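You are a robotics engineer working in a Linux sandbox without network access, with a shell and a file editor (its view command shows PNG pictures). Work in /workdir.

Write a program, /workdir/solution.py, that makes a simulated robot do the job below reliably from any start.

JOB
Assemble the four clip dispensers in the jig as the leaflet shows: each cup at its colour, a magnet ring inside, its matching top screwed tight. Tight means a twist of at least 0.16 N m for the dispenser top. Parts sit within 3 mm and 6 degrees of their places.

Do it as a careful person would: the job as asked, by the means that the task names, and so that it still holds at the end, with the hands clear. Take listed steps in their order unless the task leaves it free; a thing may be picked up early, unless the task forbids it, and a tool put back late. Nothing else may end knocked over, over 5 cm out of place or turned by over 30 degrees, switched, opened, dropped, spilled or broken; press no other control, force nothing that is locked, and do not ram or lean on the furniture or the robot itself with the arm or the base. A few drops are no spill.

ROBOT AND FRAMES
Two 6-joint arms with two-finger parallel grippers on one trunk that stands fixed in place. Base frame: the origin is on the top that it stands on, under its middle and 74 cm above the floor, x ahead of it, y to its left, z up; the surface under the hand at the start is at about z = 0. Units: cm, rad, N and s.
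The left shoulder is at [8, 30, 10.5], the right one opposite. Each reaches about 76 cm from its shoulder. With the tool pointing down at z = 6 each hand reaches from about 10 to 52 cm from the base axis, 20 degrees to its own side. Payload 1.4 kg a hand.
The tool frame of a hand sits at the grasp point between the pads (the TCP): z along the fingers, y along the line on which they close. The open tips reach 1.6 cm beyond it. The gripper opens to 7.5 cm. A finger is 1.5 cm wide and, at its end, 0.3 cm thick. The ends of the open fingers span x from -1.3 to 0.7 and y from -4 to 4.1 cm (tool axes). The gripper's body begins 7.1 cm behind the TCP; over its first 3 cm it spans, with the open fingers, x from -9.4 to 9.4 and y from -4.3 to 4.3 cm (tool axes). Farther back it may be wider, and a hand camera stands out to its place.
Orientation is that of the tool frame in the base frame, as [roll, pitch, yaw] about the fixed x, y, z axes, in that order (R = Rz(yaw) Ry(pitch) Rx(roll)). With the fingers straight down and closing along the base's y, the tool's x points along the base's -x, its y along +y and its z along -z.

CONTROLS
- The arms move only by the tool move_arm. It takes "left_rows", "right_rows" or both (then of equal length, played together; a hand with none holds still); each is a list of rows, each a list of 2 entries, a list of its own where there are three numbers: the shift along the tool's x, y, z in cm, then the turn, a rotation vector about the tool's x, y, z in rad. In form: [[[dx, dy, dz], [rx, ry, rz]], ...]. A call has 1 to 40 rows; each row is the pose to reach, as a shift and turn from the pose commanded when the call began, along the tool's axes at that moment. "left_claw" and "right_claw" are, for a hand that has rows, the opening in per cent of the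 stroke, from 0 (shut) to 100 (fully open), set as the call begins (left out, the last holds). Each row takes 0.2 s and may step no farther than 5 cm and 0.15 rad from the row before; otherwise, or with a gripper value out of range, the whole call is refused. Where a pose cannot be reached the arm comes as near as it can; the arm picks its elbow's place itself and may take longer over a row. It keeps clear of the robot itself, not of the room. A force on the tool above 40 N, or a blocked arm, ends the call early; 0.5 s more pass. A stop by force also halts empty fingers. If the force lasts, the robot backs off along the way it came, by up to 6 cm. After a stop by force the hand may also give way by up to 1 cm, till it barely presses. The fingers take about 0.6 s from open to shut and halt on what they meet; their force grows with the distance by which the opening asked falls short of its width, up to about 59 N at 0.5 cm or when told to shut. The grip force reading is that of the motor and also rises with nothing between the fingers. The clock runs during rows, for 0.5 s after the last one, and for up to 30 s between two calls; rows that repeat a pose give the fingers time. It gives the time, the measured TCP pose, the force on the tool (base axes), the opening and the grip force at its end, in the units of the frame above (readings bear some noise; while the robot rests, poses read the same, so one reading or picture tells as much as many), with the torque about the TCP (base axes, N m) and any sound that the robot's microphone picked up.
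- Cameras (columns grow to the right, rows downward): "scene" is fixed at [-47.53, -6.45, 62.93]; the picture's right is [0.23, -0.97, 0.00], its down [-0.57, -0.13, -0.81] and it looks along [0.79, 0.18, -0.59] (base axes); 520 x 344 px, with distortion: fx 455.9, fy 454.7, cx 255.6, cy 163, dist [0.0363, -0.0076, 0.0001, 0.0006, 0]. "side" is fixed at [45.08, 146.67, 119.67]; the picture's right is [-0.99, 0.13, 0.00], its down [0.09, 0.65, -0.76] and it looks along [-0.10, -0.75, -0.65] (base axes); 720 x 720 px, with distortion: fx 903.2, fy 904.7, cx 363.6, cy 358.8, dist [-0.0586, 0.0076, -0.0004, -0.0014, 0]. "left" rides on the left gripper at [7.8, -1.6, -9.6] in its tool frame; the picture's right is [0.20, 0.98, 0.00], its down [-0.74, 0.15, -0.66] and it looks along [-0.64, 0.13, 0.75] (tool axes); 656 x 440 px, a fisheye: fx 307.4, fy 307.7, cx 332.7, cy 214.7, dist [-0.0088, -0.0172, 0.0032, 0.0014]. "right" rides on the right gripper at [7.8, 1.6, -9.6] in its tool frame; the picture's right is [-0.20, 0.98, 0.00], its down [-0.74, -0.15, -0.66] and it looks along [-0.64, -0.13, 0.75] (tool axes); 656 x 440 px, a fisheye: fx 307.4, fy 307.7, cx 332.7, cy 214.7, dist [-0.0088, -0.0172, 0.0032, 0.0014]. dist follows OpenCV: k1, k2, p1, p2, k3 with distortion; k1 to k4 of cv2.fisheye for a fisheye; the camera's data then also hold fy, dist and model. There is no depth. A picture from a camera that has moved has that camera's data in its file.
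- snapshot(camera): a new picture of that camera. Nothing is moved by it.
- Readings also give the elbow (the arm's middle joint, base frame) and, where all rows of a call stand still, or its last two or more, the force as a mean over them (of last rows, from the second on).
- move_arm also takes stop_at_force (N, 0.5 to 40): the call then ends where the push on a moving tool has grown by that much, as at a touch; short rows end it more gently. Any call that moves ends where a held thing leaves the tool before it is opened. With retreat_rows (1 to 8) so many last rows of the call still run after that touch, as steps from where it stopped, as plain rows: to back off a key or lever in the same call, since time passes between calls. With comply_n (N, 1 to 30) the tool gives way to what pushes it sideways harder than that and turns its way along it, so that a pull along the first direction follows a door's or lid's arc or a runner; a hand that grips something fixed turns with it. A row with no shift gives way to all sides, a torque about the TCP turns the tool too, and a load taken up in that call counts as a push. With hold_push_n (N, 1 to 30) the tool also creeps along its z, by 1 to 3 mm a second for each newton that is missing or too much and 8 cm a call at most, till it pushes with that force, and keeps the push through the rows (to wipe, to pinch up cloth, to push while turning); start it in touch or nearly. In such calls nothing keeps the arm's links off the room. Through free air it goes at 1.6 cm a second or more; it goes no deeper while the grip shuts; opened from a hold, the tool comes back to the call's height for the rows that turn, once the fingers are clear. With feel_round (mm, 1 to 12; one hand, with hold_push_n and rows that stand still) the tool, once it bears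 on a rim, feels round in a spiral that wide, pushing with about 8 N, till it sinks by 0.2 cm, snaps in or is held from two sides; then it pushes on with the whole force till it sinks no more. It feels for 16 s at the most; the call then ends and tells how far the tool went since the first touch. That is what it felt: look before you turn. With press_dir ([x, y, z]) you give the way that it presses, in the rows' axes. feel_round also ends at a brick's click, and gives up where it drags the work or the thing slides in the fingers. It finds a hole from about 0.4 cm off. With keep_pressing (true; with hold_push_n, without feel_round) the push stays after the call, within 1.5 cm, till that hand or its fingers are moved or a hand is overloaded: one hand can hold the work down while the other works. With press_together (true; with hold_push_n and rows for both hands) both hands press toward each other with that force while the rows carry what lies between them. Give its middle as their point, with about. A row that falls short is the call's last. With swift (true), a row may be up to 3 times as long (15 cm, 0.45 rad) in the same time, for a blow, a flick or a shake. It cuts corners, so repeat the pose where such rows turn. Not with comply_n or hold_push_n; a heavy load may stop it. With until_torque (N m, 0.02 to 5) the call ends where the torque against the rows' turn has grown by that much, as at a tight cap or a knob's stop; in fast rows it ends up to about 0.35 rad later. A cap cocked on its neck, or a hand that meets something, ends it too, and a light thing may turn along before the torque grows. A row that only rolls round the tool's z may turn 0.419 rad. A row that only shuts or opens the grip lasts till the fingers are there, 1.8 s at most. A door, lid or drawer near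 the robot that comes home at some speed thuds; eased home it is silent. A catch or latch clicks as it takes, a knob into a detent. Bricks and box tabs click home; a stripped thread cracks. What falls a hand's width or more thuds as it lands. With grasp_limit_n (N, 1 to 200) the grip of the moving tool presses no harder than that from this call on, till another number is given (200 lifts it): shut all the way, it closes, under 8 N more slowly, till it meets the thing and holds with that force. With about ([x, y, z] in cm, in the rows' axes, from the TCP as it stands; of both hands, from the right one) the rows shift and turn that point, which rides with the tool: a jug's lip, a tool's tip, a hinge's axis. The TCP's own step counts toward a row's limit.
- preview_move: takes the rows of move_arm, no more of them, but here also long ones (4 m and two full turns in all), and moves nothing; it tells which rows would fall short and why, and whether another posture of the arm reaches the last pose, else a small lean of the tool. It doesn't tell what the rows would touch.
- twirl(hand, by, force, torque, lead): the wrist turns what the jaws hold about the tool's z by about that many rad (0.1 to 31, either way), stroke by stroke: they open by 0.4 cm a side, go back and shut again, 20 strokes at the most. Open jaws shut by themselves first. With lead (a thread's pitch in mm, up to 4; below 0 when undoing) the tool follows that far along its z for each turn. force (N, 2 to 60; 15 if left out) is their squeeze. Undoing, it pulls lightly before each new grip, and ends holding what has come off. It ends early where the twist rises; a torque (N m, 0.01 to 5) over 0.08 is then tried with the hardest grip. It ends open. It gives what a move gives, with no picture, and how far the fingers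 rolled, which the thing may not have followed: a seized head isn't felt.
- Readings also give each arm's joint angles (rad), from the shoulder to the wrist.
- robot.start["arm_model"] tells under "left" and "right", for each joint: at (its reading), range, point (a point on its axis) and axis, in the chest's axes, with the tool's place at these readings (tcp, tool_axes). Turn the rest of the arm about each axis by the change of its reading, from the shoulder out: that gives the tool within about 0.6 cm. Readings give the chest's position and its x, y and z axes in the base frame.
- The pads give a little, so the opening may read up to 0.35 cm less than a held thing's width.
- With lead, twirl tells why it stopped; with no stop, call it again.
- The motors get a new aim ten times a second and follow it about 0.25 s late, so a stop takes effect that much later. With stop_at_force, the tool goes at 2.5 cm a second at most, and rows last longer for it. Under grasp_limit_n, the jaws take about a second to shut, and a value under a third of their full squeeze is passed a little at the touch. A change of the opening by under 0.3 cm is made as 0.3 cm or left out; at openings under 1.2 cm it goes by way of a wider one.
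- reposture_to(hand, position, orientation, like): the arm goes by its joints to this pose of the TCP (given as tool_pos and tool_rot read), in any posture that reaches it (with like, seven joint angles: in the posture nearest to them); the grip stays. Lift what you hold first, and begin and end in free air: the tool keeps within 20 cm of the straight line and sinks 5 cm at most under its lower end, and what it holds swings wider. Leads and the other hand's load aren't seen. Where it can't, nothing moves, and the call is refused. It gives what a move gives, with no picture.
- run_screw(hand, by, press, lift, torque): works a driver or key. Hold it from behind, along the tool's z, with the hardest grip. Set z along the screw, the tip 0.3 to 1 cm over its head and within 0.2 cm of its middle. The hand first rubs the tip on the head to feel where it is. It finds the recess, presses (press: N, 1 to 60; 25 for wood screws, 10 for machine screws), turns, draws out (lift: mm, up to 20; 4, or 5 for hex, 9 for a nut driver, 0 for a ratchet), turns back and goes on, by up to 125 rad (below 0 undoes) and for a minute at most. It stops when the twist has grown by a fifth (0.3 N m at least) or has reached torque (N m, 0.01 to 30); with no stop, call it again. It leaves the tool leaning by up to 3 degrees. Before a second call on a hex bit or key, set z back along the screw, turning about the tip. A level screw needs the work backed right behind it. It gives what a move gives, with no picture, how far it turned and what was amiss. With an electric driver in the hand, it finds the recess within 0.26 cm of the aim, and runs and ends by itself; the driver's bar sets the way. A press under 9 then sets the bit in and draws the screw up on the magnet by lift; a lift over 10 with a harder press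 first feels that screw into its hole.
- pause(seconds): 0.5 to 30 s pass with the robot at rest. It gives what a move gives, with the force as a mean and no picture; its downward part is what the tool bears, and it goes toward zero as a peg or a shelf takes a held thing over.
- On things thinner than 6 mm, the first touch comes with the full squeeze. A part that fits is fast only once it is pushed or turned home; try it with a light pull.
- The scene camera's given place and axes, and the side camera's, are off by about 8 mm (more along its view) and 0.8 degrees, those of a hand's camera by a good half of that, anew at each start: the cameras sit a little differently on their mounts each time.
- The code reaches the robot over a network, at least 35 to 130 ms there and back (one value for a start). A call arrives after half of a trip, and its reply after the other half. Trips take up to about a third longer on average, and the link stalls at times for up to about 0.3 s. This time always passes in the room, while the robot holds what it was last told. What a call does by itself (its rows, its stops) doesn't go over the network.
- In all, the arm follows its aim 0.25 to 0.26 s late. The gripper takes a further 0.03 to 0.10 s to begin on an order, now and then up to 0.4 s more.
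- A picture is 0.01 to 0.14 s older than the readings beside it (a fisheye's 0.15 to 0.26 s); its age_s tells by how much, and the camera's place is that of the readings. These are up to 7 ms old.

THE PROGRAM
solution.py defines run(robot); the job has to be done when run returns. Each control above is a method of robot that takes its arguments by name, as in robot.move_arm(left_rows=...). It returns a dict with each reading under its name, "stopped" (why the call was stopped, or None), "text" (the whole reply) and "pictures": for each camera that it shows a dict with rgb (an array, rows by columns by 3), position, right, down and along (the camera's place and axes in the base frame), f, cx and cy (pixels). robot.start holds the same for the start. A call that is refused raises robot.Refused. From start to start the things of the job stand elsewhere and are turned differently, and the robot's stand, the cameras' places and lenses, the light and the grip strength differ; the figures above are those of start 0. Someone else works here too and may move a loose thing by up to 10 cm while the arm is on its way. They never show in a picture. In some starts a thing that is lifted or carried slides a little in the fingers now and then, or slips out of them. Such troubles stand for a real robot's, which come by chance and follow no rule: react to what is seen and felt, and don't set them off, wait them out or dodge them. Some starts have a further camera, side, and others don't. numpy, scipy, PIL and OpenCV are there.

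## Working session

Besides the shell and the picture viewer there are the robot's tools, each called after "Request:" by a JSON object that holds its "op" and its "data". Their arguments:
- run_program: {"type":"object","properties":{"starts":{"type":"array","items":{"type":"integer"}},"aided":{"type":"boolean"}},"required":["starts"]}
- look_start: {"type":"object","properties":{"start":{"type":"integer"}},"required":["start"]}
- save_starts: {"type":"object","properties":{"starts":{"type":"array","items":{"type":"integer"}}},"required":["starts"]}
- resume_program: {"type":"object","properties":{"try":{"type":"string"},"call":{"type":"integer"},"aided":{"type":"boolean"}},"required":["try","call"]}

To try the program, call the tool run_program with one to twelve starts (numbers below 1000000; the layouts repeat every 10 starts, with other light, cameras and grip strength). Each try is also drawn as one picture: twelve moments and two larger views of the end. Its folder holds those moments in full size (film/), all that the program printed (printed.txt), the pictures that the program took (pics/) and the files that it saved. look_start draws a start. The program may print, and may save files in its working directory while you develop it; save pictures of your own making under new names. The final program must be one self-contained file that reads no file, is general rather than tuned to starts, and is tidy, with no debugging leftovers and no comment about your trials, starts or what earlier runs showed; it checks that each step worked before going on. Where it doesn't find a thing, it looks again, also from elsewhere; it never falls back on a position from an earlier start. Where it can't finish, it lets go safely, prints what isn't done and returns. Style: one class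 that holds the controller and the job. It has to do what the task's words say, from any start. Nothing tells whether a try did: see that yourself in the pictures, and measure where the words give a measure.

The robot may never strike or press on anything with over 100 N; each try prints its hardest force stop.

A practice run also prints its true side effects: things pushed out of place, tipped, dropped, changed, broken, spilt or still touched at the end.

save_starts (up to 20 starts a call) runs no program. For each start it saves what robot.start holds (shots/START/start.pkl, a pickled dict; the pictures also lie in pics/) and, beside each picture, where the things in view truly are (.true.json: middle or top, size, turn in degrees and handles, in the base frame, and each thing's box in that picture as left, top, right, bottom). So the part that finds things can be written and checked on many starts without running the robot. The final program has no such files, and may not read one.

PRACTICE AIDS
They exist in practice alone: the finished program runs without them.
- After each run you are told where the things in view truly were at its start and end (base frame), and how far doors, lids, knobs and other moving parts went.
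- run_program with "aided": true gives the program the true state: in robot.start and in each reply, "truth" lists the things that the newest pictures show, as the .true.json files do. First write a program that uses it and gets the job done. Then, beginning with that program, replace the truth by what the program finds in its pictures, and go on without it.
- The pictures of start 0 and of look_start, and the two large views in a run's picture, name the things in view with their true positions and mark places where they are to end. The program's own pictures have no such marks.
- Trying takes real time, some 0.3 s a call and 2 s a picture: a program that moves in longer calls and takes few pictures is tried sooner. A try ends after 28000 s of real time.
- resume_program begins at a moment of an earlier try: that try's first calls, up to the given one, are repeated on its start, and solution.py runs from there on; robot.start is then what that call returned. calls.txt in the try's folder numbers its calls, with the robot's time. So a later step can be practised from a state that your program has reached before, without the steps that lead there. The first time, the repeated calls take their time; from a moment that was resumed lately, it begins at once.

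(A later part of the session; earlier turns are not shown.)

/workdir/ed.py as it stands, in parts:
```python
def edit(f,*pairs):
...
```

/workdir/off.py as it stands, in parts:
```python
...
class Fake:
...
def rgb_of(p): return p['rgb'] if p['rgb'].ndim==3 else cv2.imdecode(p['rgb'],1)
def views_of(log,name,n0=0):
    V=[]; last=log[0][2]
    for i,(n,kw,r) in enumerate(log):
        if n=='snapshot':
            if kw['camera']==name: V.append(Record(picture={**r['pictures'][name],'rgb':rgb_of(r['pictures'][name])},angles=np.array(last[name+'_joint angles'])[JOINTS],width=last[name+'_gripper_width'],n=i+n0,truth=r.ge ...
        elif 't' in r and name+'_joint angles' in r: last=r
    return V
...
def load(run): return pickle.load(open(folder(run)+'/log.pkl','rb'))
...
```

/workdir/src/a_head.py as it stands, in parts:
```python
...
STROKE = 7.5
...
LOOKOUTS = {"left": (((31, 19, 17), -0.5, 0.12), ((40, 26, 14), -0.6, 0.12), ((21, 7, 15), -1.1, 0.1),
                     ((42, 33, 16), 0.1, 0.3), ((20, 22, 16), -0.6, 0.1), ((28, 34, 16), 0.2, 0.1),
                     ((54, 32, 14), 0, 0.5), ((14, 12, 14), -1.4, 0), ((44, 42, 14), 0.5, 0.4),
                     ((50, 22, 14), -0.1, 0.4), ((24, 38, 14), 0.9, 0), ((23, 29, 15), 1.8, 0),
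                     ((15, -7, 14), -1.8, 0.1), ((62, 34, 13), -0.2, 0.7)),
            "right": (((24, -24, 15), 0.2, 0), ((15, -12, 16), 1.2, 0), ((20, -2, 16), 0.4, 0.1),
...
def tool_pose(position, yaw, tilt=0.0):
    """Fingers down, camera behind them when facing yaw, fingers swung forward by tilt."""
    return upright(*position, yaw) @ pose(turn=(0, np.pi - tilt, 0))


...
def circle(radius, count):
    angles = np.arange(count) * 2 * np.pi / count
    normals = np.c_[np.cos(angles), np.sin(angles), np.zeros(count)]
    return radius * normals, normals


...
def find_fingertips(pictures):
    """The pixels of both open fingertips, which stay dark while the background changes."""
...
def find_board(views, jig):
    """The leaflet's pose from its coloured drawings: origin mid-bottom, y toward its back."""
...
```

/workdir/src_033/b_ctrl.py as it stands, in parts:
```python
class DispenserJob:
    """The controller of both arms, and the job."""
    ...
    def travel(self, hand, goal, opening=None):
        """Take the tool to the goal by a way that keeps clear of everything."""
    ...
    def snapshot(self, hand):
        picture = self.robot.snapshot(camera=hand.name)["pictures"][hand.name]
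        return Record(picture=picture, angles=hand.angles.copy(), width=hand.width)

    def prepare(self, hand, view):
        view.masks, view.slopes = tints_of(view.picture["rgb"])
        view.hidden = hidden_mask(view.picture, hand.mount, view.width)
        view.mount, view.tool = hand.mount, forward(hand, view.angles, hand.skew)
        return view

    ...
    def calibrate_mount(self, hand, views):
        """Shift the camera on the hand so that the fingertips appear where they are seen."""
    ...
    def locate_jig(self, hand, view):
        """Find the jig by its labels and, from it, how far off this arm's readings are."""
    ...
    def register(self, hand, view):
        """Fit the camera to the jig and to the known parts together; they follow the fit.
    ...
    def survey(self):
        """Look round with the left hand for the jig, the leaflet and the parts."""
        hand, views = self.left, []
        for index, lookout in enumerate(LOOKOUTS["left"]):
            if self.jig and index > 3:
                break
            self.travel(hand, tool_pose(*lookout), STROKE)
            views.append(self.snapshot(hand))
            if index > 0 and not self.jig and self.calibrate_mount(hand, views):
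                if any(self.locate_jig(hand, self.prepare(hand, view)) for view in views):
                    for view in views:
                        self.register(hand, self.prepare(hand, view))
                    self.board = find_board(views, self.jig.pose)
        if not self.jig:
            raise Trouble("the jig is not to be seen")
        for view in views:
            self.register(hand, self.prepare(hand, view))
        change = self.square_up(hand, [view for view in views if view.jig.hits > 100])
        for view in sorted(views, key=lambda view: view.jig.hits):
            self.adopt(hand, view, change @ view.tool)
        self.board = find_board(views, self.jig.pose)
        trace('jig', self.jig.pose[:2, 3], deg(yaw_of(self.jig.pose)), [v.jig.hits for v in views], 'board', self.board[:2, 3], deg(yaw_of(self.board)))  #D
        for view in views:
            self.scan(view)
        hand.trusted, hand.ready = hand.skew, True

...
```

```bash
cd /workdir && sed -n 270,400p runs/034_start239/trace.txt | cut -c1-200; grep -h " mount" runs/034_start*/trace.txt | paste - - ; grep -h "^10 jig" runs/034_start*/trace.txt
```

```text
151  placed True 54/0.89 [-0.04  0.05  0.    0.   -0.   -0.  ]
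151 MARK
151 t 296.50
151    TRUTH c[46.3,19.4,3.8]/0 c[40.0,13.1,3.8]/0 c[33.6,6.7,3.8]/0 c[27.2,0.4,3.8]/0
151 PICK left ring black [24.65 12.99] yaw -42.35 tilt 6.88 room 1.32 cost 0.00 ring
151 travel left [24.05 13.53  6.9 ] 22 short -0.03 zmax 9.03
153   look 184/0.98 rb54/0.98 rb49/0.92 rb54/1.00 [-0.2  -0.22  0.04 -0.19 -0.18  0.05]
155   look 149/0.94 rb54/1.00 rb54/1.00 rb49/0.96 [-0.   -0.03 -0.04  0.2   0.01 -0.32]
155  line_up 0 miss [-0.04  0.23  0.06 -0.11  0.04  0.5 ] h 0.60 rest tilt 0.73 [0.   1.48 0.   0.48 0.57 0.39]
157   look 145/0.94 rb54/1.00 rb54/1.00 rb48/0.94 [ 0.03 -0.02  0.01 -0.11  0.09  0.06]
157  line_up 1 miss [ 0.01  0.09  0.02 -0.6   0.07 -0.41] h 0.62 rest tilt 0.82 [ 0.    1.52  0.    0.14  0.12 -0.44]
159   look 134/0.94 rb51/0.94 rb53/1.00 rb49/0.96 [ 0.07  0.06  0.08  0.04 -0.    0.27]
159  at grasp [ 0.04  0.09 -0.16 -0.4   0.18 -0.42]
160  closed 3.07 36.20
162   load 41 0.89 [ 0.03  0.26 -0.01  0.01  0.45 -0.07] 1
162   look 175/0.98 rb54/1.00 rb49/0.94 rb30/0.75 [-0.06  0.02 -0.03  0.03  0.07 -0.09]
162      held [0.09 0.26 2.07] true-est [-0.07  0.01  0.04] tilt 0
162 MARK
162 t 314.50
162    TRUTH c[46.3,19.4,3.8]/0 c[40.0,13.1,3.8]/0 c[33.6,6.7,3.8]/0 c[27.2,0.4,3.8]/0
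162 OVER ring black 0.00
162  via 35.00 22.27 2.80
162 travel left [34.69 22.19  4.87] 14 short -0.74 zmax 4.71
164   load 44 0.96 [-0.01  0.    0.01 -0.05 -0.36  0.02] 1
164   look 168/0.98 rb15/1.00 rb40/0.78 cy41/0.75 [-0.21 -0.35  0.06 -0.21 -0.25 -0.11]
164      held [0.08 0.26 2.07] true-est [-0.06  0.04 -0.02] tilt 0
164 travel left [46.56 19.23 10.96] 26 short -0.21 zmax 10.75
166   load 41 0.89 [ 0.01 -0.   -0.   -0.13  0.28 -0.03] 1
166   look 103/0.99 cr31/0.82 cb55/0.90 cg46/0.94 [0.02 0.23 0.   0.18 0.11 0.04]
166      held [0.09 0.26 2.07] true-est [0.02 0.06 0.02] tilt 0
166  line_up 0 miss [-0.13  0.02 -0.   -1.51 -3.29  0.21] h 2.38 rest tilt 3.90 [ 0.    3.42  0.    0.28 -0.03  0.22]
168   load 37 0.80 [-0.03  0.01  0.05 -0.08 -0.51 -0.01] 1
168   look 94/0.99 cr27/0.87 cb58/0.97 cg30/0.88 [ 0.05  0.02  0.01  0.05 -0.1  -0.01]
168      held [0.08 0.26 2.07] true-est [-0.06  0.01  0.03] tilt 1
168  line_up 1 miss [-0.04  0.13  0.    0.36  0.61 -0.01] h 0.46 rest tilt 0.53 [ 0.    0.68  0.    0.2   0.37 -0.08]
170   load 36 0.78 [-0.03  0.01  0.04 -0.17 -0.04 -0.02] 1
170   look 95/1.00 cr24/0.77 cb58/0.97 cg31/0.91 [ 0.02 -0.05 -0.01 -0.23 -0.05 -0.02]
170      held [0.08 0.27 2.07] true-est [-0.06  0.07  0.03] tilt 1
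170  line_up 2 miss [-0.04  0.1   0.    0.2   0.78 -0.08] h 0.46 rest tilt 0.71 [ 0.    0.67  0.    0.16  0.25 -0.13]
172   load 37 0.82 [ 0.   -0.    0.01  0.11  0.68 -0.01] 1
172   look 108/1.00 cr24/0.80 cb56/0.93 cg33/0.94 [-0.05 -0.01  0.   -0.03  0.05  0.04]
172      held [0.09 0.26 2.07] true-est [0.02 0.07 0.03] tilt 1
172  line_up 3 miss [ 0.01  0.01 -0.   -0.46  0.08  0.13] h 0.47 rest tilt 0.54 [ 0.    0.68  0.   -0.03  0.08  0.11]
174   load 42 0.91 [-0.03  0.    0.03  0.12 -0.5  -0.07] 1
174   look 107/0.99 cr16/0.94 cb58/0.97 cg29/0.85 [-0.    0.18  0.03  0.22  0.07  0.2 ]
174      held [0.08 0.26 2.07] true-est [-0.04  0.01  0.02] tilt 0
174  load at [46.76 19.37  6.68] 0.48 [-1.8, 1.2, 2.3]
174 TROUBLE the ring rests on the cup's rim
178   load 39 0.87 [ 0.01  0.   -0.01  0.    0.38 -0.  ] 1
178   look 104/0.99 cr30/0.79 cb58/0.95 cg47/0.98 [ 0.02 -0.   -0.11 -0.02  0.05 -0.03]
178      held [0.09 0.26 2.07] true-est [-0.    0.02 -0.02] tilt 0
178 MARK
178 t 338.50
178    TRUTH c[46.3,19.4,3.8]/0 c[40.0,13.1,3.8]/0 c[33.6,6.7,3.8]/0 r[46.3,19.5,9.3]/0 c[27.2,0.4,3.8]/0
178 OVER ring black 0.00
178 travel left [46.47 19.24 10.97] 4 short -0.20 zmax 10.84
180   load 40 0.89 [ 0.01 -0.   -0.01 -0.14  0.22  0.02] 1
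180   look 102/0.99 cr38/0.90 cb58/0.95 cg49/0.94 [-0.01 -0.04  0.1   0.06 -0.1  -0.09]
180      held [0.09 0.26 2.07] true-est [0.02 0.08 0.04] tilt 0
180  line_up 0 miss [-0.15  0.05 -0.   -1.62 -3.36  0.08] h 2.55 rest tilt 4.11 [0.   3.67 0.   0.37 0.04 0.08]
182   load 38 0.84 [-0.04  0.01  0.05 -0.11 -0.81  0.01] 1
182   look 95/0.99 cr25/0.81 cb58/0.97 cg32/0.94 [-0.01 -0.04 -0.07  0.02  0.1  -0.04]
182      held [0.08 0.27 2.07] true-est [-0.04  0.06  0.04] tilt 1
182  line_up 1 miss [-0.03  0.09  0.    0.23  0.7   0.11] h 0.45 rest tilt 0.65 [0.   0.66 0.   0.13 0.28 0.06]
184   load 38 0.84 [-0.04  0.01  0.06 -0.04 -0.01  0.01] 1
184   look 96/0.99 cr24/0.80 cb58/0.97 cg33/0.97 [ 0.   -0.04 -0.01 -0.18 -0.02 -0.02]
184      held [0.08 0.27 2.07] true-est [-0.03  0.04  0.04] tilt 1
184  line_up 2 miss [-0.04  0.07  0.    0.21  0.75  0.1 ] h 0.45 rest tilt 0.68 [0.   0.66 0.   0.14 0.22 0.07]
186   load 44 0.96 [-0.03  0.01  0.04  0.27  0.05 -0.09] 1
186   look 104/0.97 cr22/0.88 cb60/1.00 cg31/0.94 [ 0.03  0.05  0.07  0.08 -0.06  0.09]
186      held [0.08 0.27 2.07] true-est [-0.    0.03  0.02] tilt 0
186  load at [46.83 19.24  6.68] 0.69 [-3.1, 1.0, 1.1]
186 TROUBLE the ring rests on the cup's rim
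190   load 39 0.87 [ 0.01 -0.   -0.01 -0.02  0.47  0.02] 1
190   look 100/0.99 cr33/0.85 cb59/0.97 cg44/0.98 [-0.03  0.03  0.02 -0.11 -0.06 -0.02]
190      held [0.09 0.26 2.07] true-est [-0.03  0.06  0.07] tilt 1
190 MARK
190 t 352.30
190    TRUTH c[46.3,19.4,3.8]/0 c[40.0,13.1,3.8]/0 c[33.6,6.7,3.8]/0 r[46.4,19.4,9.3]/1 c[27.2,0.4,3.8]/0
190 OVER ring black 0.00
190 travel left [46.47 19.25 10.97] 4 short -0.20 zmax 10.72
192   load 39 0.87 [ 0.01 -0.   -0.01 -0.06  0.13  0.01] 1
192   look 100/0.99 cr35/0.83 cb58/0.95 cg47/0.98 [-0.03 -0.04 -0.03  0.12  0.12 -0.05]
192      held [0.09 0.26 2.07] true-est [-0.07  0.08  0.05] tilt 1
192  line_up 0 miss [-0.23  0.13 -0.01 -1.07 -2.86  0.05] h 2.45 rest tilt 3.69 [0.   3.52 0.   0.61 0.19 0.03]
194   load 38 0.84 [-0.    0.    0.   -0.03 -0.16  0.01] 1
194   look 95/0.99 cr26/0.81 cb59/0.98 cg34/0.94 [ 0.05  0.03 -0.07 -0.01 -0.05  0.05]
194      held [0.09 0.26 2.07] true-est [-0.03  0.05  0.05] tilt 1
194  line_up 1 miss [-0.04  0.1   0.    0.18  0.31  0.15] h 0.54 rest tilt 0.28 [0.   0.79 0.   0.14 0.31 0.1 ]
196   load 39 0.87 [-0.02  0.01  0.04 -0.12 -0.    0.02] 1
196   look 111/1.00 cr23/0.82 cb58/0.97 cg35/0.92 [-0.02 -0.06  0.   -0.11  0.09 -0.02]
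196      held [0.09 0.27 2.07] true-est [-0.03  0.07  0.04] tilt 1
196  line_up 2 miss [ 0.16  0.02 -0.   -0.19 -0.08 -0.04] h 0.55 rest tilt 0.44 [ 0.    0.81  0.   -0.34  0.22 -0.08]
198   load 41 0.91 [-0.01 -0.    0.01  0.1   0.17 -0.01] 1
198   look 110/1.00 cr24/0.83 cb59/0.98 cg35/0.95 [ 0.   -0.01  0.   -0.11 -0.   -0.1 ]
198      held [0.09 0.27 2.07] true-est [-0.04  0.    0.03] tilt 1
198  line_up 3 miss [ 0.12 -0.04 -0.   -0.43 -0.21 -0.34] h 0.57 rest tilt 0.30 [ 0.    0.81  0.   -0.27 -0.09 -0.33]
200   load 39 0.87 [-0.04  0.01  0.06 -0.06 -0.66  0.01] 1
200   look 94/0.99 cr25/0.86 cb60/1.00 cg31/0.91 [-0.    0.11  0.    0.34 -0.05  0.17]
200      held [0.08 0.26 2.07] true-est [0.04 0.06 0.03] tilt 1
200  line_up 4 miss [-0.06  0.01  0.    0.13  0.82 -0.34] h 0.56 rest tilt 0.68 [ 0.    0.8   0.    0.17 -0.11 -0.33]
202   load 43 0.93 [-0.01  0.    0.01  0.21  0.25  0.  ] 1
202   look 105/0.99 cr20/0.83 cb61/1.00 cg27/0.84 [ 0.01 -0.05  0.07 -0.07  0.07 -0.02]
202      held [0.08 0.26 2.07] true-est [-0.04  0.07  0.02] tilt 0
202  load at [46.86 19.31  6.68] 0.48 [-0.4, -0.7, 2.9]
202 TROUBLE the ring rests on the cup's rim
206   load 39 0.87 [ 0.    0.    0.   -0.06  0.11  0.01] 1
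206   look 100/0.99 cr31/0.82 cb58/0.95 cg44/0.96 [-0.    0.05 -0.   -0.09 -0.09  0.04]
206      held [0.09 0.26 2.07] true-est [-0.04  0.06 -0.02] tilt 1
206 MARK
206 t 369.40
206    TRUTH c[46.3,19.4,3.8]/0 c[40.0,13.1,3.8]/0 c[33.6,6.7,3.8]/0 r[46.3,19.5,9.3]/1 c[27.2,0.4,3.8]/0
206 OVER ring black 0.00
206 travel left [46.48 19.25 10.97] 4 short -0.20 zmax 10.75
208   load 40 0.89 [ 0.01  0.   -0.01 -0.1   0.36  0.01] 1
208   look 102/0.99 cr34/0.83 cb60/0.98 cg47/0.96 [-0.    0.01  0.    0.04 -0.   -0.07]
208      held [0.09 0.26 2.07] true-est [-0.    0.01 -0.01] tilt 0
208  line_up 0 miss [-0.17  0.07 -0.   -1.23 -2.96  0.08] h 2.40 rest tilt 3.66 [0.   3.45 0.   0.43 0.08 0.08]
210   load 37 0.82 [-0.02  0.01  0.03 -0.02 -0.45  0.  ] 1
210   look 94/0.99 cr26/0.81 cb58/0.97 cg33/0.97 [ 0.03 -0.02 -0.02 -0.01 -0.15 -0.02]
210      held [0.09 0.26 2.07] true-est [0.04 0.03 0.  ] tilt 1
210  line_up 1 miss [-0.08  0.08  0.    0.3   0.66  0.09] h 0.49 rest tilt 0.49 [0.   0.71 0.   0.23 0.18 0.06]
212   load 38 0.84 [-0.    0.    0.02 -0.08  0.41  0.01] 1
212   look 109/0.99 cr24/0.80 cb59/0.98 cg35/0.95 [-0.   -0.08 -0.   -0.19  0.09 -0.03]
212      held [0.09 0.27 2.07] true-est [-0.   -0.01  0.  ] tilt 1
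212  line_up 2 miss [ 0.06  0.04 -0.   -0.19  0.02  0.08] h 0.49 rest tilt 0.38 [ 0.    0.72  0.   -0.12  0.2   0.04]
214   load 38 0.83 [-0.02  0.    0.02  0.42 -0.29 -0.1 ] 1
214   look 107/0.99 cr16/0.89 cb60/1.00 cg31/0.89 [0.02 0.07 0.06 0.13 0.02 0.08]
214      held [0.08 0.27 2.07] true-est [0.02 0.08 0.03] tilt 0
214  load at [46.7  19.29  6.67] 0.33 [-1.1, 1.0, 2.3]
214 TROUBLE the ring rests on the cup's rim
6 mount [ 7.21 -1.16 -8.68]	18 mount [ 7.84  1.68 -9.02]
6 mount [ 7.42 -1.56 -8.49]	18 mount [ 7.79  1.62 -9.17]
6 mount [ 6.69 -1.76 -9.12]	18 mount [ 8.02  1.31 -9.92]
6 mount [ 7.41 -1.11 -9.29]	18 mount [ 7.99  2.11 -9.76]
6 mount [  8.04  -1.26 -10.48]	18 mount [ 8.15  1.78 -9.21]
6 mount [ 7.92 -1.36 -9.01]	18 mount [  8.83   1.78 -10.04]
6 mount [ 7.88 -1.67 -9.39]	18 mount [ 7.64  1.67 -9.78]
6 mount [ 7.9  -1.68 -9.96]	18 mount [ 8.15  2.23 -9.47]
6 mount [ 8.05 -1.39 -9.97]	18 mount [ 8.34  1.99 -9.34]
6 mount [ 6.93 -1.41 -8.7 ]	18 mount [ 8.34  1.58 -9.38]
6 mount [ 6.66 -1.62 -8.17]	18 mount [ 6.62  1.42 -8.68]
6 mount [ 8.   -1.54 -9.38]	18 mount [ 8.01  1.92 -9.42]
10 jig [37.41  9.47] 46.15 [259, 240, 264, 21] board [46.18  6.87] -134.77
10 jig [37.05 10.09] 45.39 [270, 229, 266, 83] board [50.3  -1.04] -137.13
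10 jig [37.43 10.49] 45.60 [265, 223, 257, 74] board [52.32  4.39] -140.36
10 jig [36.62 10.08] 44.45 [268, 235, 274, 1] board [45.13  6.2 ] -127.99
10 jig [37.27 10.35] 45.29 [267, 236, 264, 86] board [49.91  7.  ] -154.65
10 jig [37.03 10.31] 44.82 [273, 219, 264, 83] board [57.19  9.69] -139.31
10 jig [37.13 10.38] 44.92 [271, 227, 265, 83] board [56.31 11.57] -149.75
10 jig [36.98 10.38] 44.93 [268, 250, 273, 26] board [49.36  2.98] -141.26
10 jig [36.88  9.63] 45.31 [266, 254, 271, 85] board [48.52  1.89] -123.69
10 jig [37.33  9.54] 46.05 [261, 233, 259, 78] board [45.89  6.52] -134.87
10 jig [37.52  9.54] 46.38 [265, 235, 258, 21] board [46.33  6.57] -134.54
10 jig [37.08  9.54] 45.97 [263, 252, 269, 83] board [45.63  6.51] -134.95
```

```bash
cd /workdir && cat off.py | head -40; for r in runs/034_start*; do echo $r $(grep -A3 "closed 3" $r/trace.txt | grep " held " | sed 's/.*held //; s/ true.*//' | head -4 | tr '\n' ' '); grep "load at" $r/trace.txt | awk '{print}' | sed 's/.*load at //; s/\].*//' | awk '{printf "%s ", $NF}' | cut -c1-200; echo; done
```

```text
import pickle, sys, time, glob, numpy as np, cv2
exec(''.join(open('/workdir/src/'+f).read() for f in ('a_head.py','b_ctrl.py','c_job.py','dev.py')))
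from geo import save
class Fake:
    def __init__(s,start): s.start=start; s.Refused=KeyError
def rgb_of(p): return p['rgb'] if p['rgb'].ndim==3 else cv2.imdecode(p['rgb'],1)
def views_of(log,name,n0=0):
    V=[]; last=log[0][2]
    for i,(n,kw,r) in enumerate(log):
        if n=='snapshot':
            if kw['camera']==name: V.append(Record(picture={**r['pictures'][name],'rgb':rgb_of(r['pictures'][name])},angles=np.array(last[name+'_joint angles'])[JOINTS],width=last[name+'_gripper_width'],n=i+n0,truth=r.get('truth')))
        elif 't' in r and name+'_joint angles' in r: last=r
    return V
def folder(run): return sorted(glob.glob(f'/workdir/runs/{run}*'))[0]
def load(run): return pickle.load(open(folder(run)+'/log.pkl','rb'))
def state(run,n):
    j=DispenserJob.__new__(DispenserJob); vars(j).update(pickle.loads(pickle.load(open(folder(run)+'/states.pkl','rb'))[n])); return j
TRUEJIG=upright(36.77,9.89,0,np.radians(45))
def draw_fit(v,camera,body,box,sc=5,gam=0.7):
    x0,y0,x1,y1=box; im=v.picture['rgb'][y0:y1,x0:x1].astype(float); im=np.clip((im/255.)**gam*255,0,255)
    im[v.hidden[y0:y1,x0:x1]>0]*=0.7; im=cv2.resize(im.astype(np.uint8),None,fx=sc,fy=sc,interpolation=cv2.INTER_CUBIC)
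    o=body.outline; toward=(inv(body.pose)@camera)[:3,3]-o.points; a_,b_=(toward*o.sides).sum(1),(toward*o.faces).sum(1); sil=(a_*b_<0)&(abs(a_*b_)>=o.depth*(toward[:,:2]**2).sum(1))
    e=find_edges(v,camera,body.pose,o,2.5)
    for a in project(v.picture,camera,carried(body.pose,o.points[sil])): cv2.circle(im,tuple(((a-(x0,y0)+.5)*sc).astype(int)),2,(0,255,255),-1)
    for b in e.pixels: cv2.circle(im,tuple(((b-(x0,y0)+.5)*sc).astype(int)),2,(255,0,255),-1)
    return im
class Replay:
    def __init__(s,run,n):
        s.log=load(run); s.n0=s.log[0][1].get('n0',0); s.n=n; s.start=s.log[0][2]; s.truth=None; REC[0]=s; TR.clear(); s.Refused=ValueError
    def __getattr__(s,name):
        def call(**kw):
            s.n+=1
            if s.n-s.n0>=len(s.log): raise EOFError('end')
            nm,_,r=s.log[s.n-s.n0]
            if nm!=name: raise EOFError(f'diverged at {s.n}: {name} vs {nm}')
            if nm=='snapshot': r={**r,'pictures':{k:{**p,'rgb':rgb_of(p)} for k,p in r['pictures'].items()}}; s.truth=r.get('truth')
            return r
        return call
def replay(run,n):
    j=fresh(state(run,n)); j.robot=Replay(run,n); return j
runs/034_start209 [0.1 0.19 2.11] [0.04 0.18 1.98] [0.04 0.18 2.01] [0.04 0.2 2.24]
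0.98 1.23 1.1 0.96 6.53 6.66 6.65 6.62 6.42 6.38 6.33 6.4 6.47 

runs/034_start220 [0.01 0.06 2.04] [0.07 0.06 2.11] [-0.02 0.06 2.03] [-0.07 0.06 2.07]
1. 2.5 1.37 1. 1.03 6.4 6.31 6.37 6.35 6.26 6.32 6.28 6.31 

runs/034_start221 [-0.03 0.06 1.93] [0. 0.05 1.87] [0.01 0.05 1.94] [-0.04 0.05 2.1 ]
0.98 1.02 1.05 0.94 6.52 6.54 6.47 6.37 6.3 6.24 6.28 6.28 

runs/034_start222 [0. 0.08 2.01] [-0.01 0.08 2.02] [0.07 0.08 2.02] [-0.14 0.08 1.95]
1. 0.99 0.99 1.02 6.46 6.44 6.43 6.53 6.29 6.36 6.34 6.27 

runs/034_start223 [-0.14 0.04 2. ] [-0.08 0.05 2.02] [0.05 0.05 1.93] [-0.03 0.06 1.92]
1.07 1. 0.98 0.96 6.49 6.45 6.52 6.54 6.27 6.3 6.21 6.24 

runs/034_start224 [0.03 0.06 2.15] [-0.11 0.06 1.97] [-0.11 0.05 2.05] [-0.07 0.05 1.99]
1.02 0.96 1.01 0.95 6.29 6.44 6.36 6.43 6.33 6.24 6.27 6.3 

runs/034_start226 [0. 0.05 2.07] [-0.04 0.04 2.01] [-0. 0.05 1.97] [0.02 0.03 1.93]
1.03 1. 1. 0.93 6.42 6.44 6.47 6.53 6.3 6.29 6.3 6.27 

runs/034_start227 [-0.19 0.05 1.96] [-0.04 0.06 2. ] [0.02 0.05 2. ] [0.06 0.06 1.97]
0.97 0.98 1.11 1.05 6.52 6.43 6.43 6.47 6.34 6.4 6.28 6.29 

runs/034_start228 [-0.05 0.03 2.01] [0.02 0.03 2.03] [0.06 0.03 2.02] [0.11 0.04 2.13]
0.96 1.01 0.97 0.99 6.42 6.38 6.38 6.29 6.36 6.27 6.27 6.29 

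runs/034_start229 [0.15 0.16 2.01] [0.1 0.17 1.96]
0.98 0.94 1.13 0.94 6.64 6.68 6.66 6.66 6.66 6.66 6.66 6.66 6.67 6.67 6.67 6.67 6.67 6.67 6.67 6.67 6.67 6.67 6.68 6.67 6.68 6.68 6.67 6.67 6.68 6.68 6.68 6.67 6.67 6.67 6.67 6.68 6.68 6.67 6.68 6.68 

runs/034_start239 [0.09 0.26 2.07]
0.98 0.95 1.1 1. 6.68 6.68 6.68 6.67 6.68 6.69 6.68 6.67 6.68 6.69 6.68 6.68 6.68 6.68 6.68 6.69 6.68 6.68 6.68 6.68 6.68 6.68 6.68 6.68 6.68 6.68 6.69 6.69 6.68 6.68 6.69 6.68 6.68 6.7 6.68 

runs/034_start249 [0.03 0.04 1.96] [0.02 0.04 2.06] [-0.04 0.03 1.98] [0.16 0.02 2.09]
0.92 0.96 0.98 0.98 6.5 6.37 6.47 6.32 6.32 6.41 6.34 6.36 
```

```bash
cd /workdir && cat > t90.py <<'E'
import pickle,sys,cv2,numpy as np
def pic(run,n):
    L=pickle.load(open(f'runs/{run}/log.pkl','rb')); p=L[n][2]['pictures']['left']; return cv2.imdecode(p['rgb'],1)[...,::-1], L[n][2]
ims=[]
for run,n in [('034_start239',172),('034_start239',174),('034_start229',184),('034_start229',186)]:
    im,d=pic(run,n); ims.append(cv2.resize(im[60:300,190:490],None,fx=2.4,fy=2.4,interpolation=cv2.INTER_CUBIC))
    print(run,n,[(t['name'],t['centre'],t.get('tilt')) for t in d['truth'] if t['centre'][2]>3.2 and 'leaf' not in t['name']])
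cv2.imwrite('v/a.png',np.vstack([np.hstack(ims[:2]),np.hstack(ims[2:])]))
E
python3 t90.py
```

```text
034_start239 172 [('dispenser cup', [46.3, 19.4, 3.8], 0), ('dispenser cup', [40.0, 13.1, 3.8], 0), ('dispenser cup', [33.6, 6.7, 3.8], 0), ('magnet ring', [46.3, 19.5, 7.6], 1), ('dispenser cup', [27.2, 0.4, 3.8], 0)]
034_start239 174 [('dispenser cup', [46.3, 19.4, 3.8], 0), ('dispenser cup', [40.0, 13.1, 3.8], 0), ('dispenser cup', [33.6, 6.7, 3.8], 0), ('magnet ring', [46.2, 19.5, 7.2], 0), ('dispenser cup', [27.2, 0.4, 3.8], 0)]
034_start229 184 [('dispenser cup', [46.4, 19.4, 3.8], 0), ('dispenser cup', [40.0, 13.1, 3.8], 0), ('magnet ring', [39.9, 13.1, 7.7], 1), ('dispenser cup', [33.6, 6.8, 3.8], 0), ('magnet ring', [46.4, 19.5, 6.8], 0), ('dispenser cup', [27.3, 0.4, 3.8], 0)]
034_start229 186 [('dispenser cup', [46.4, 19.4, 3.8], 0), ('dispenser cup', [40.0, 13.1, 3.8], 0), ('magnet ring', [39.9, 13.1, 7.2], 1), ('dispenser cup', [33.6, 6.8, 3.8], 0), ('magnet ring', [46.4, 19.5, 6.8], 0), ('dispenser cup', [27.3, 0.4, 3.8], 0)]
```

View /workdir/v/a.png

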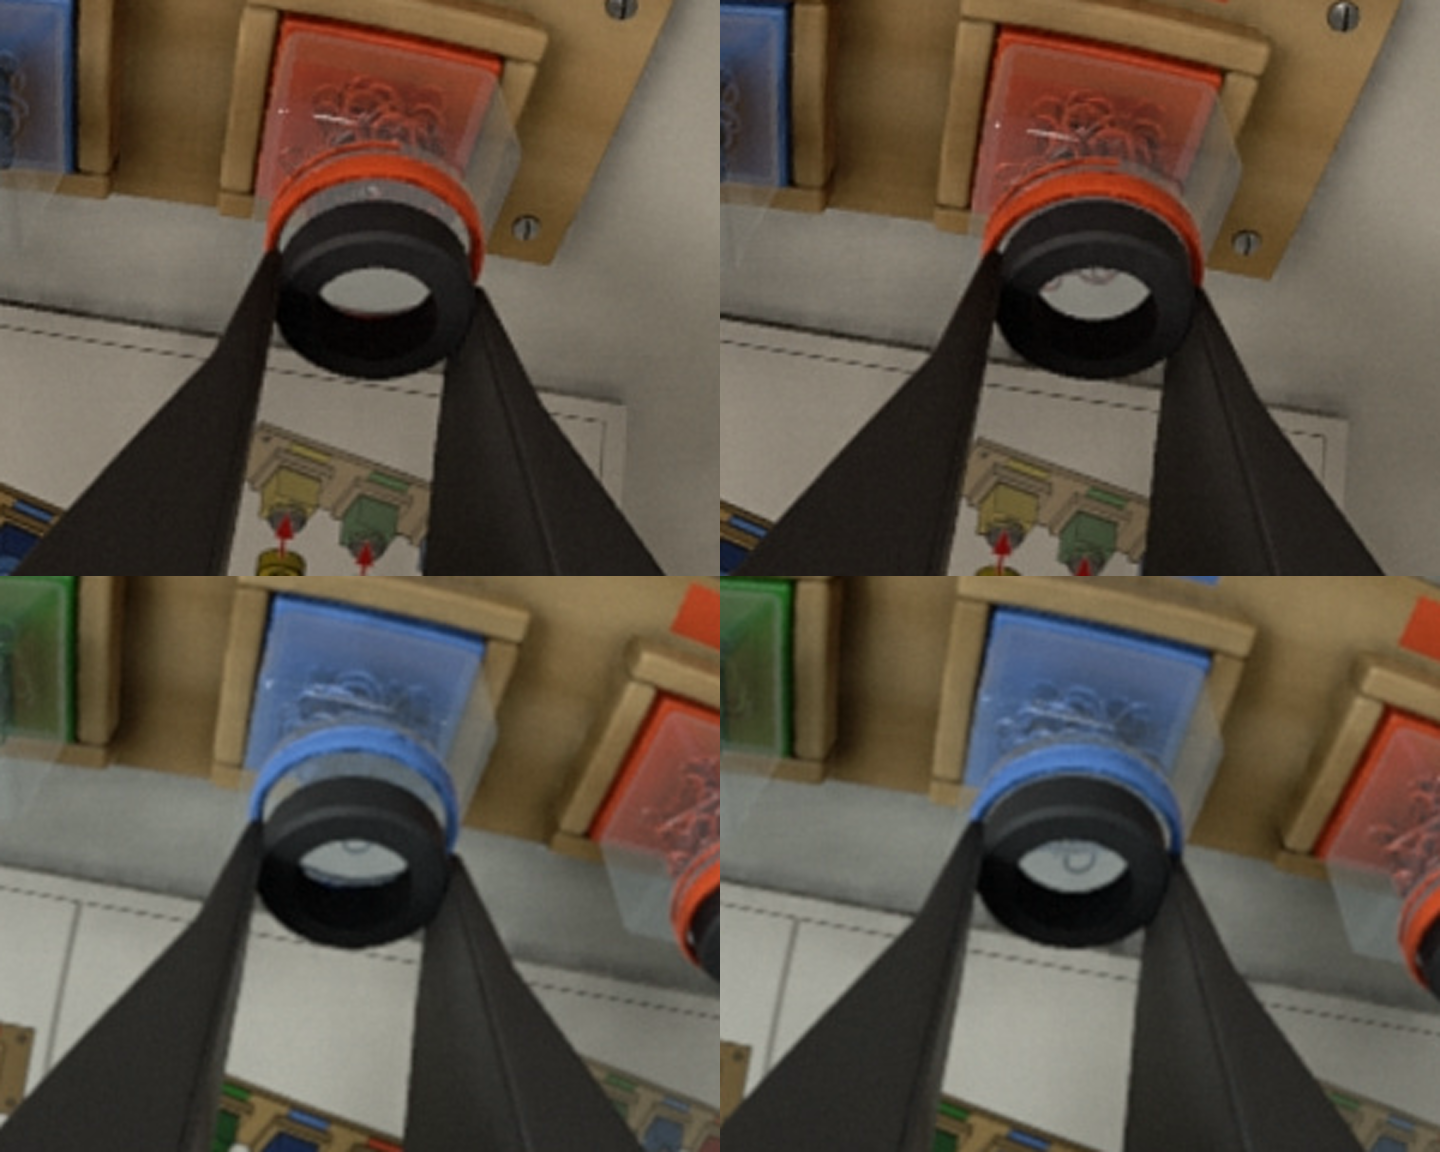

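```bash
cd /workdir && cat > t91.py <<'E'
from off import *
ims=[]
for run in ['034_start239','034_start229','034_start209','034_start249','034_start221','034_start222']:
    log=load(run); j=DispenserJob(Fake(log[0][2]))
    for name,k in (('left',2),('right',3)):
        hand=getattr(j,name); V=views_of(log,name)[:k]
        p0={**log[0][2]['pictures'][name]}; p0['rgb']=rgb_of(p0)
        pics=[p0]+[v.picture for v in V]
        tips=find_fingertips(pics); nominal=hand.mount[:3,3].copy()
        log[0][2]['pictures'][name]=p0
        j.calibrate_mount(hand,V)
        print(run,name,tips.ravel(),'nominal',nominal,'cal',hand.mount[:3,3],'along',(hand.mount[:3,3]-nominal)@hand.mount[:3,2], log[0][2][name+'_gripper_width'],[v.width for v in V],p0['f'])
        if name=='left':
            row=[]
            mx=np.max([p['rgb'] for p in pics],axis=0)
            for t in tips:
                for im in [p['rgb'] for p in pics]+[mx]:
                    x,y=np.round(t).astype(int); c=cv2.resize(im[y-15:y+15,x-15:x+15],None,fx=6,fy=6,interpolation=cv2.INTER_CUBIC)
                    cv2.circle(c,tuple(((t-(x-15,y-15)+.5)*6).astype(int)),2,(255,0,255),-1); row.append(c)
            ims.append(np.hstack(row))
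cv2.imwrite('v/a.png',np.vstack(ims)[...,::-1])
E
python3 t91.py | grep -v mount
```

```text
034_start239 left [240.65 151.81 436.08 188.94] nominal [ 7.83 -1.6  -9.6 ] cal [ 6.67 -1.62 -8.17] along 1.8192259488670433 7.49 [7.49, 7.49] 307.4
034_start239 right [236.54 178.94 427.09 144.31] nominal [ 7.78  1.79 -9.7 ] cal [ 6.62  1.42 -8.68] along 1.5690824976255942 7.49 [7.49, 7.49, 7.49] 307.4
034_start229 left [237.9  151.56 426.2  184.94] nominal [ 7.83 -1.62 -9.62] cal [ 6.91 -1.4  -8.68] along 1.324619135387086 7.49 [7.49, 7.49] 307.4
034_start229 right [251.21 200.69 421.1  172.81] nominal [ 7.71  1.55 -9.69] cal [ 8.34  1.58 -9.38] along -0.17444279377161329 7.49 [7.49, 7.49, 7.49] 307.4
034_start209 left [232.06 154.44 417.82 191.44] nominal [ 7.82 -1.6  -9.57] cal [ 7.21 -1.16 -8.68] along 1.1226152306144608 7.51 [7.51, 7.51] 307.4
034_start209 right [243.02 197.44 419.66 167.31] nominal [ 7.93  1.53 -9.68] cal [ 7.84  1.68 -9.02] along 0.5392286639785213 7.51 [7.51, 7.51, 7.51] 307.4
034_start249 left [244.13 164.44 415.99 195.94] nominal [ 7.81 -1.63 -9.56] cal [ 8.   -1.54 -9.38] along 0.023680668578992575 7.5 [7.5, 7.5] 307.4
034_start249 right [241.77 196.06 412.53 167.19] nominal [ 7.68  1.74 -9.67] cal [ 8.01  1.92 -9.41] along -0.04234278774099037 7.5 [7.5, 7.5, 7.5] 307.4
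034_start221 left [249.54 142.94 433.13 175.94] nominal [ 7.85 -1.61 -9.58] cal [ 6.69 -1.76 -9.12] along 1.0669260527494702 7.51 [7.51, 7.51] 307.4
034_start221 right [256.42 187.31 423.94 159.06] nominal [ 7.9   1.53 -9.68] cal [ 8.02  1.3  -9.92] along -0.22467071516047082 7.51 [7.51, 7.51, 7.51] 307.4
034_start222 left [228.3  149.44 412.76 183.69] nominal [ 7.85 -1.62 -9.56] cal [ 7.12 -0.93 -8.94] along 1.0303352450194627 7.49 [7.49, 7.49] 307.4
034_start222 right [239.62 191.31 406.64 162.94] nominal [ 7.84  1.5  -9.65] cal [ 7.98  2.11 -9.76] along -0.2538420091215004 7.49 [7.49, 7.49, 7.49] 307.4
```

View /workdir/v/a.png

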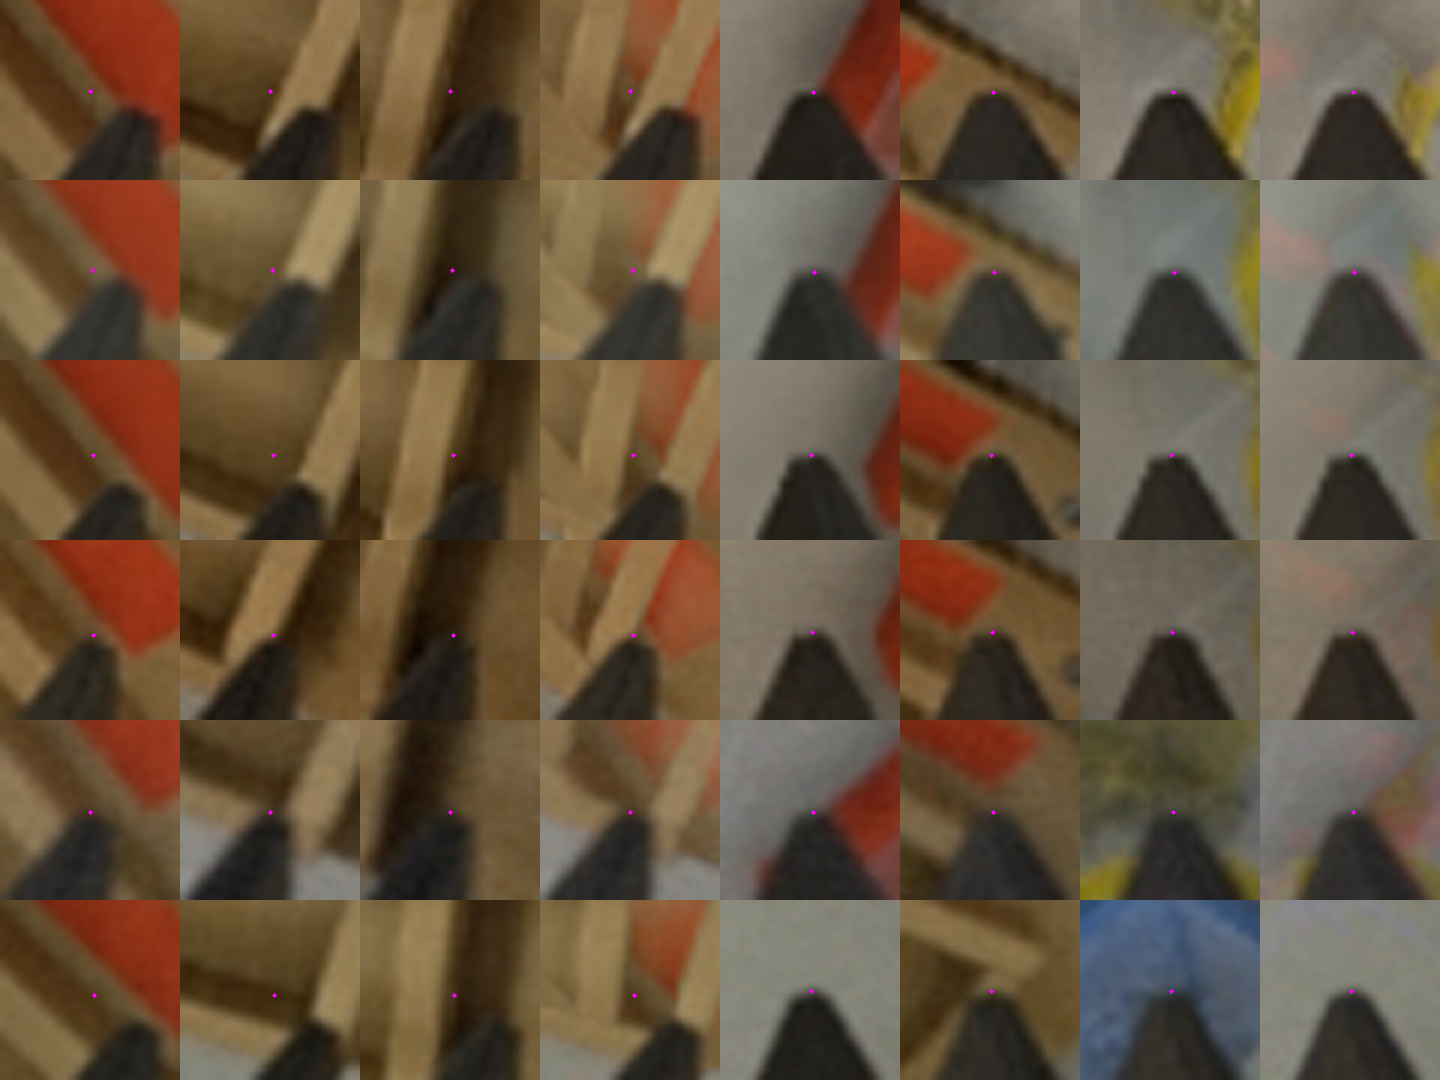

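```bash
cd /workdir && cat > t92.py <<'E'
import glob,json,pickle,cv2,numpy as np,os
D={}
for r in sorted(glob.glob('runs/0[123]*_start*')):
    s=r.split('start')[-1]
    L=sorted(glob.glob(r+'/pics/*_left.png')); R=sorted(glob.glob(r+'/pics/*_right.png'))
    calls=open(r+'/calls.txt').read() if os.path.exists(r+'/calls.txt') else ''
    if len(L)<6 or len(R)<4 or int(os.path.basename(L[1])[:3])>5 or int(os.path.basename(L[4])[:3])>14 or r<'runs/020': continue
    D[s]=(r,L[:5],R[:4])
print(len(D),sorted(D,key=int))
pickle.dump({s:(r,[cv2.imread(f)[...,::-1].copy() for f in L],[cv2.imread(f)[...,::-1].copy() for f in R]) for s,(r,L,R) in D.items()},open('/tmp/tips.pkl','wb'))
E
python3 t92.py
cat > t93.py <<'E'
from off import *
D=pickle.load(open('/tmp/tips.pkl','rb'))
P=lambda ims:[{'rgb':i} for i in ims]
for s,(r,L,R) in D.items():
    a,b=find_fingertips(P(L[:3])),find_fingertips(P(L))
    c,d=find_fingertips(P(R)),find_fingertips(P(R[1:]))
    if abs(a-b).max()>0.7 or abs(c-d).max()>0.7: print(r,(a-b).ravel(),(c-d).ravel())
E
python3 t93.py
```

```text
104 ['0', '2', '3', '4', '6', '7', '8', '9', '100', '101', '102', '103', '104', '105', '106', '107', '108', '109', '110', '111', '112', '113', '114', '115', '117', '119', '120', '121', '122', '123', '124', '125', '126', '127', '128', '129', '130', '131', '140', '141', '143', '144', '145', '146', '147', '148', '149', '150', '151', '152', '153', '154', '155', '156', '157', '158', '159', '160', '161', '162', '163', '164', '165', '166', '167', '168', '169', '172', '173', '180', '181', '182', '183', '184', '185', '186', '187', '188', '189', '194', '197', '200', '201', '202', '203', '204', '205', '206', '207', '208', '209', '211', '215', '220', '221', '222', '223', '224', '226', '227', '228', '229', '239', '249']
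runs/022_start8 [-0.9  -0.38  0.   -0.25] [0. 0. 0. 0.]
runs/023_start100 [-0.34 -2.5   0.    0.  ] [0.02 0.12 0.   0.  ]
runs/023_start105 [ 0.23 -0.75  0.01  0.  ] [0.13 0.   0.   0.  ]
runs/032_start108 [ 0.01 -1.12 -0.    0.  ] [0. 0. 0. 0.]
runs/025_start128 [-2.28 -2.62 -0.    0.  ] [0.03 0.   0.   0.  ]
runs/026_start147 [ 0.06 -2.62 -0.09  0.  ] [0.09 0.   0.   0.  ]
runs/026_start149 [-1.36  0.12  0.05  0.  ] [-0.14  0.    0.    0.  ]
runs/027_start159 [-2.5  -3.75  0.12  0.12] [-0.  0.  0.  0.]
runs/029_start181 [-0.    0.    0.04 -1.38] [ 0.06  0.12 -0.    0.  ]
runs/029_start182 [ 0.35 -1.   -0.01 -0.12] [0. 0. 0. 0.]
runs/029_start189 [ 0.59 -2.5  -0.05  0.  ] [-0.22  0.12  0.    0.  ]
runs/033_start208 [-0.73 -6.38  0.    0.  ] [0. 0. 0. 0.]
runs/034_start209 [-4.27 -4.62  0.07  0.  ] [0. 0. 0. 0.]
runs/034_start222 [-0.83 -0.62  0.09  0.  ] [0. 0. 0. 0.]
runs/034_start228 [ 0.49 -1.12  0.    0.  ] [0. 0. 0. 0.]
runs/034_start229 [-3.61 -1.38  0.08  0.25] [0. 0. 0. 0.]
runs/034_start239 [-6.96 -2.62  0.05  0.12] [0.05 0.12 0.   0.  ]
```

```bash
cd /workdir && cat > t94.py <<'E'
from off import *
D=pickle.load(open('/tmp/tips.pkl','rb'))
P=lambda ims:[{'rgb':i} for i in ims]
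G=lambda ims:[{'rgb':i.mean(axis=2,keepdims=True)} for i in ims]
M=lambda ims:[{'rgb':i[...,1:]} for i in ims]
rows=[]
for s,(r,L,R) in D.items():
    for nm,I in (('L',L),('R',R)):
        t=[]
        for F in (P,G,M):
            try: t.append(find_fingertips(F(I)))
            except Exception as e: t.append(np.full((2,2),np.nan))
        rows.append((r,nm,I,*t))
for k,nm in ((4,'gray'),(5,'green')):
    d=np.array([(x[k]-x[3]).ravel() for x in rows]); print(nm,np.nanmedian(d,0),np.nanstd(d,0),np.isnan(d).sum())
    for x,e in zip(rows,d):
        if not abs(e).max()<0.6: print('  ',x[0],x[1],e)
# quality: dimmest background near the tip against the finger
out=[]
for r,nm,I,t,g,m in rows:
    mx=np.max(I,axis=0)
    for p in t:
        x,y=np.round(p).astype(int); patch=mx[y-8:y+9,x-8:x+9,0].astype(float)
        f=np.percentile(patch[-5:],15); q=(np.percentile(patch[:7],5)-f)/(np.median(patch[:5])-f)
        c=cv2.resize(mx[y-12:y+12,x-12:x+12],None,fx=6,fy=6,interpolation=cv2.INTER_CUBIC); cv2.circle(c,tuple(((p-(x-12,y-12)+.5)*6).astype(int)),2,(255,0,255),-1)
        cv2.putText(c,f'{r[-3:]}{nm} {q:.2f}',(2,12),0,0.45,(255,255,0)); out.append((q,c))
out.sort(key=lambda o:o[0]); print([round(o[0],2) for o in out[:20]])
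cv2.imwrite('v/a.png',np.vstack([np.hstack([o[1] for o in out[k*10:k*10+10]]) for k in range(4)])[...,::-1])
E
python3 t94.py
```

```text
gray [ 0.    0.   -0.01  0.  ] [0.06 0.08 0.05 0.07] 0
green [ 0.    0.   -0.01  0.  ] [0.05 0.08 0.05 0.07] 0
[np.float64(0.46), np.float64(0.64), np.float64(0.67), np.float64(0.68), np.float64(0.68), np.float64(0.72), np.float64(0.72), np.float64(0.73), np.float64(0.74), np.float64(0.76), np.float64(0.76), np.float64(0.77), np.float64(0.77), np.float64(0.77), np.float64(0.79), np.float64(0.79), np.float64(0.79), np.float64(0.8), np.float64(0.8), np.float64(0.82)]
```

View /workdir/v/a.png

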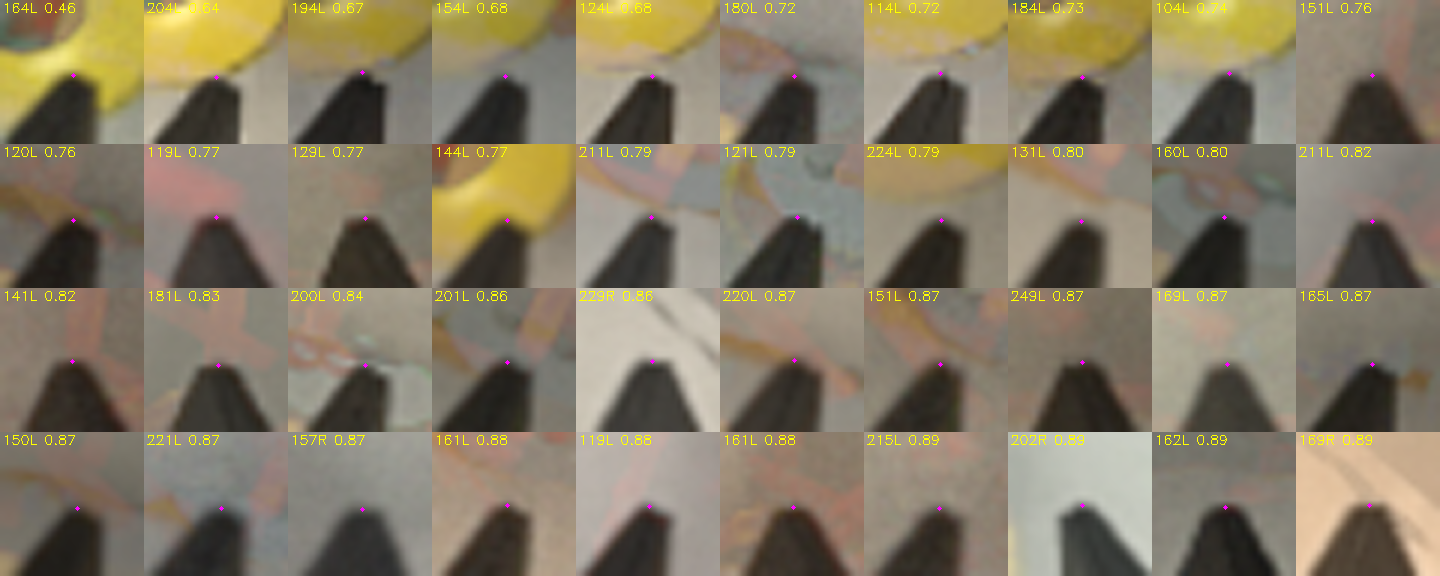

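```bash
cd /workdir && grep -n "def new_part" -A8 src/a_head.py && PYTHONPATH=. python3 - <<'E'
from ed import edit
edit('b_ctrl.py', '''        for index, lookout in enumerate(LOOKOUTS["left"]):
            if self.jig and index > 3:
                break
            self.travel(hand, tool_pose(*lookout), STROKE)
            views.append(self.snapshot(hand))
            if index > 0 and not self.jig and self.calibrate_mount(hand, views):
                if any(self.locate_jig(hand, self.prepare(hand, view)) for view in views):
                    for view in views:
                        self.register(hand, self.prepare(hand, view))
                    self.board = find_board(views, self.jig.pose)
''', '''        for lookout in LOOKOUTS["left"]:
            if self.jig and len(views) > 3:
                break
            self.travel(hand, tool_pose(*lookout), STROKE)
            views.append(self.snapshot(hand))
            # Each new background shows the fingertips better, so the calibration is made anew.
            if len(views) > 1 and self.calibrate_mount(hand, views):
                if any(self.locate_jig(hand, self.prepare(hand, view)) for view in views):
                    for view in views:
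                        self.register(hand, self.prepare(hand, view))
                    self.board = find_board(views, self.jig.pose)
''')
E
grep -n "PATIENCE" src/a_head.py
```

```text
352:def new_part(kind, tint, frame):
353-    return Record(kind=kind, hold=kind, tint=tint, pose=frame, outline=part_outline(kind, tint),
354-                  doubt=LYING[kind], seen=True, trust=1.0, propped=False)
355-
356-
357-def middle_of(part):
358-    return carried(part.pose, HEIGHT[part.kind] / 2 * UP)
359-
360-
88:PATIENCE = 36
```

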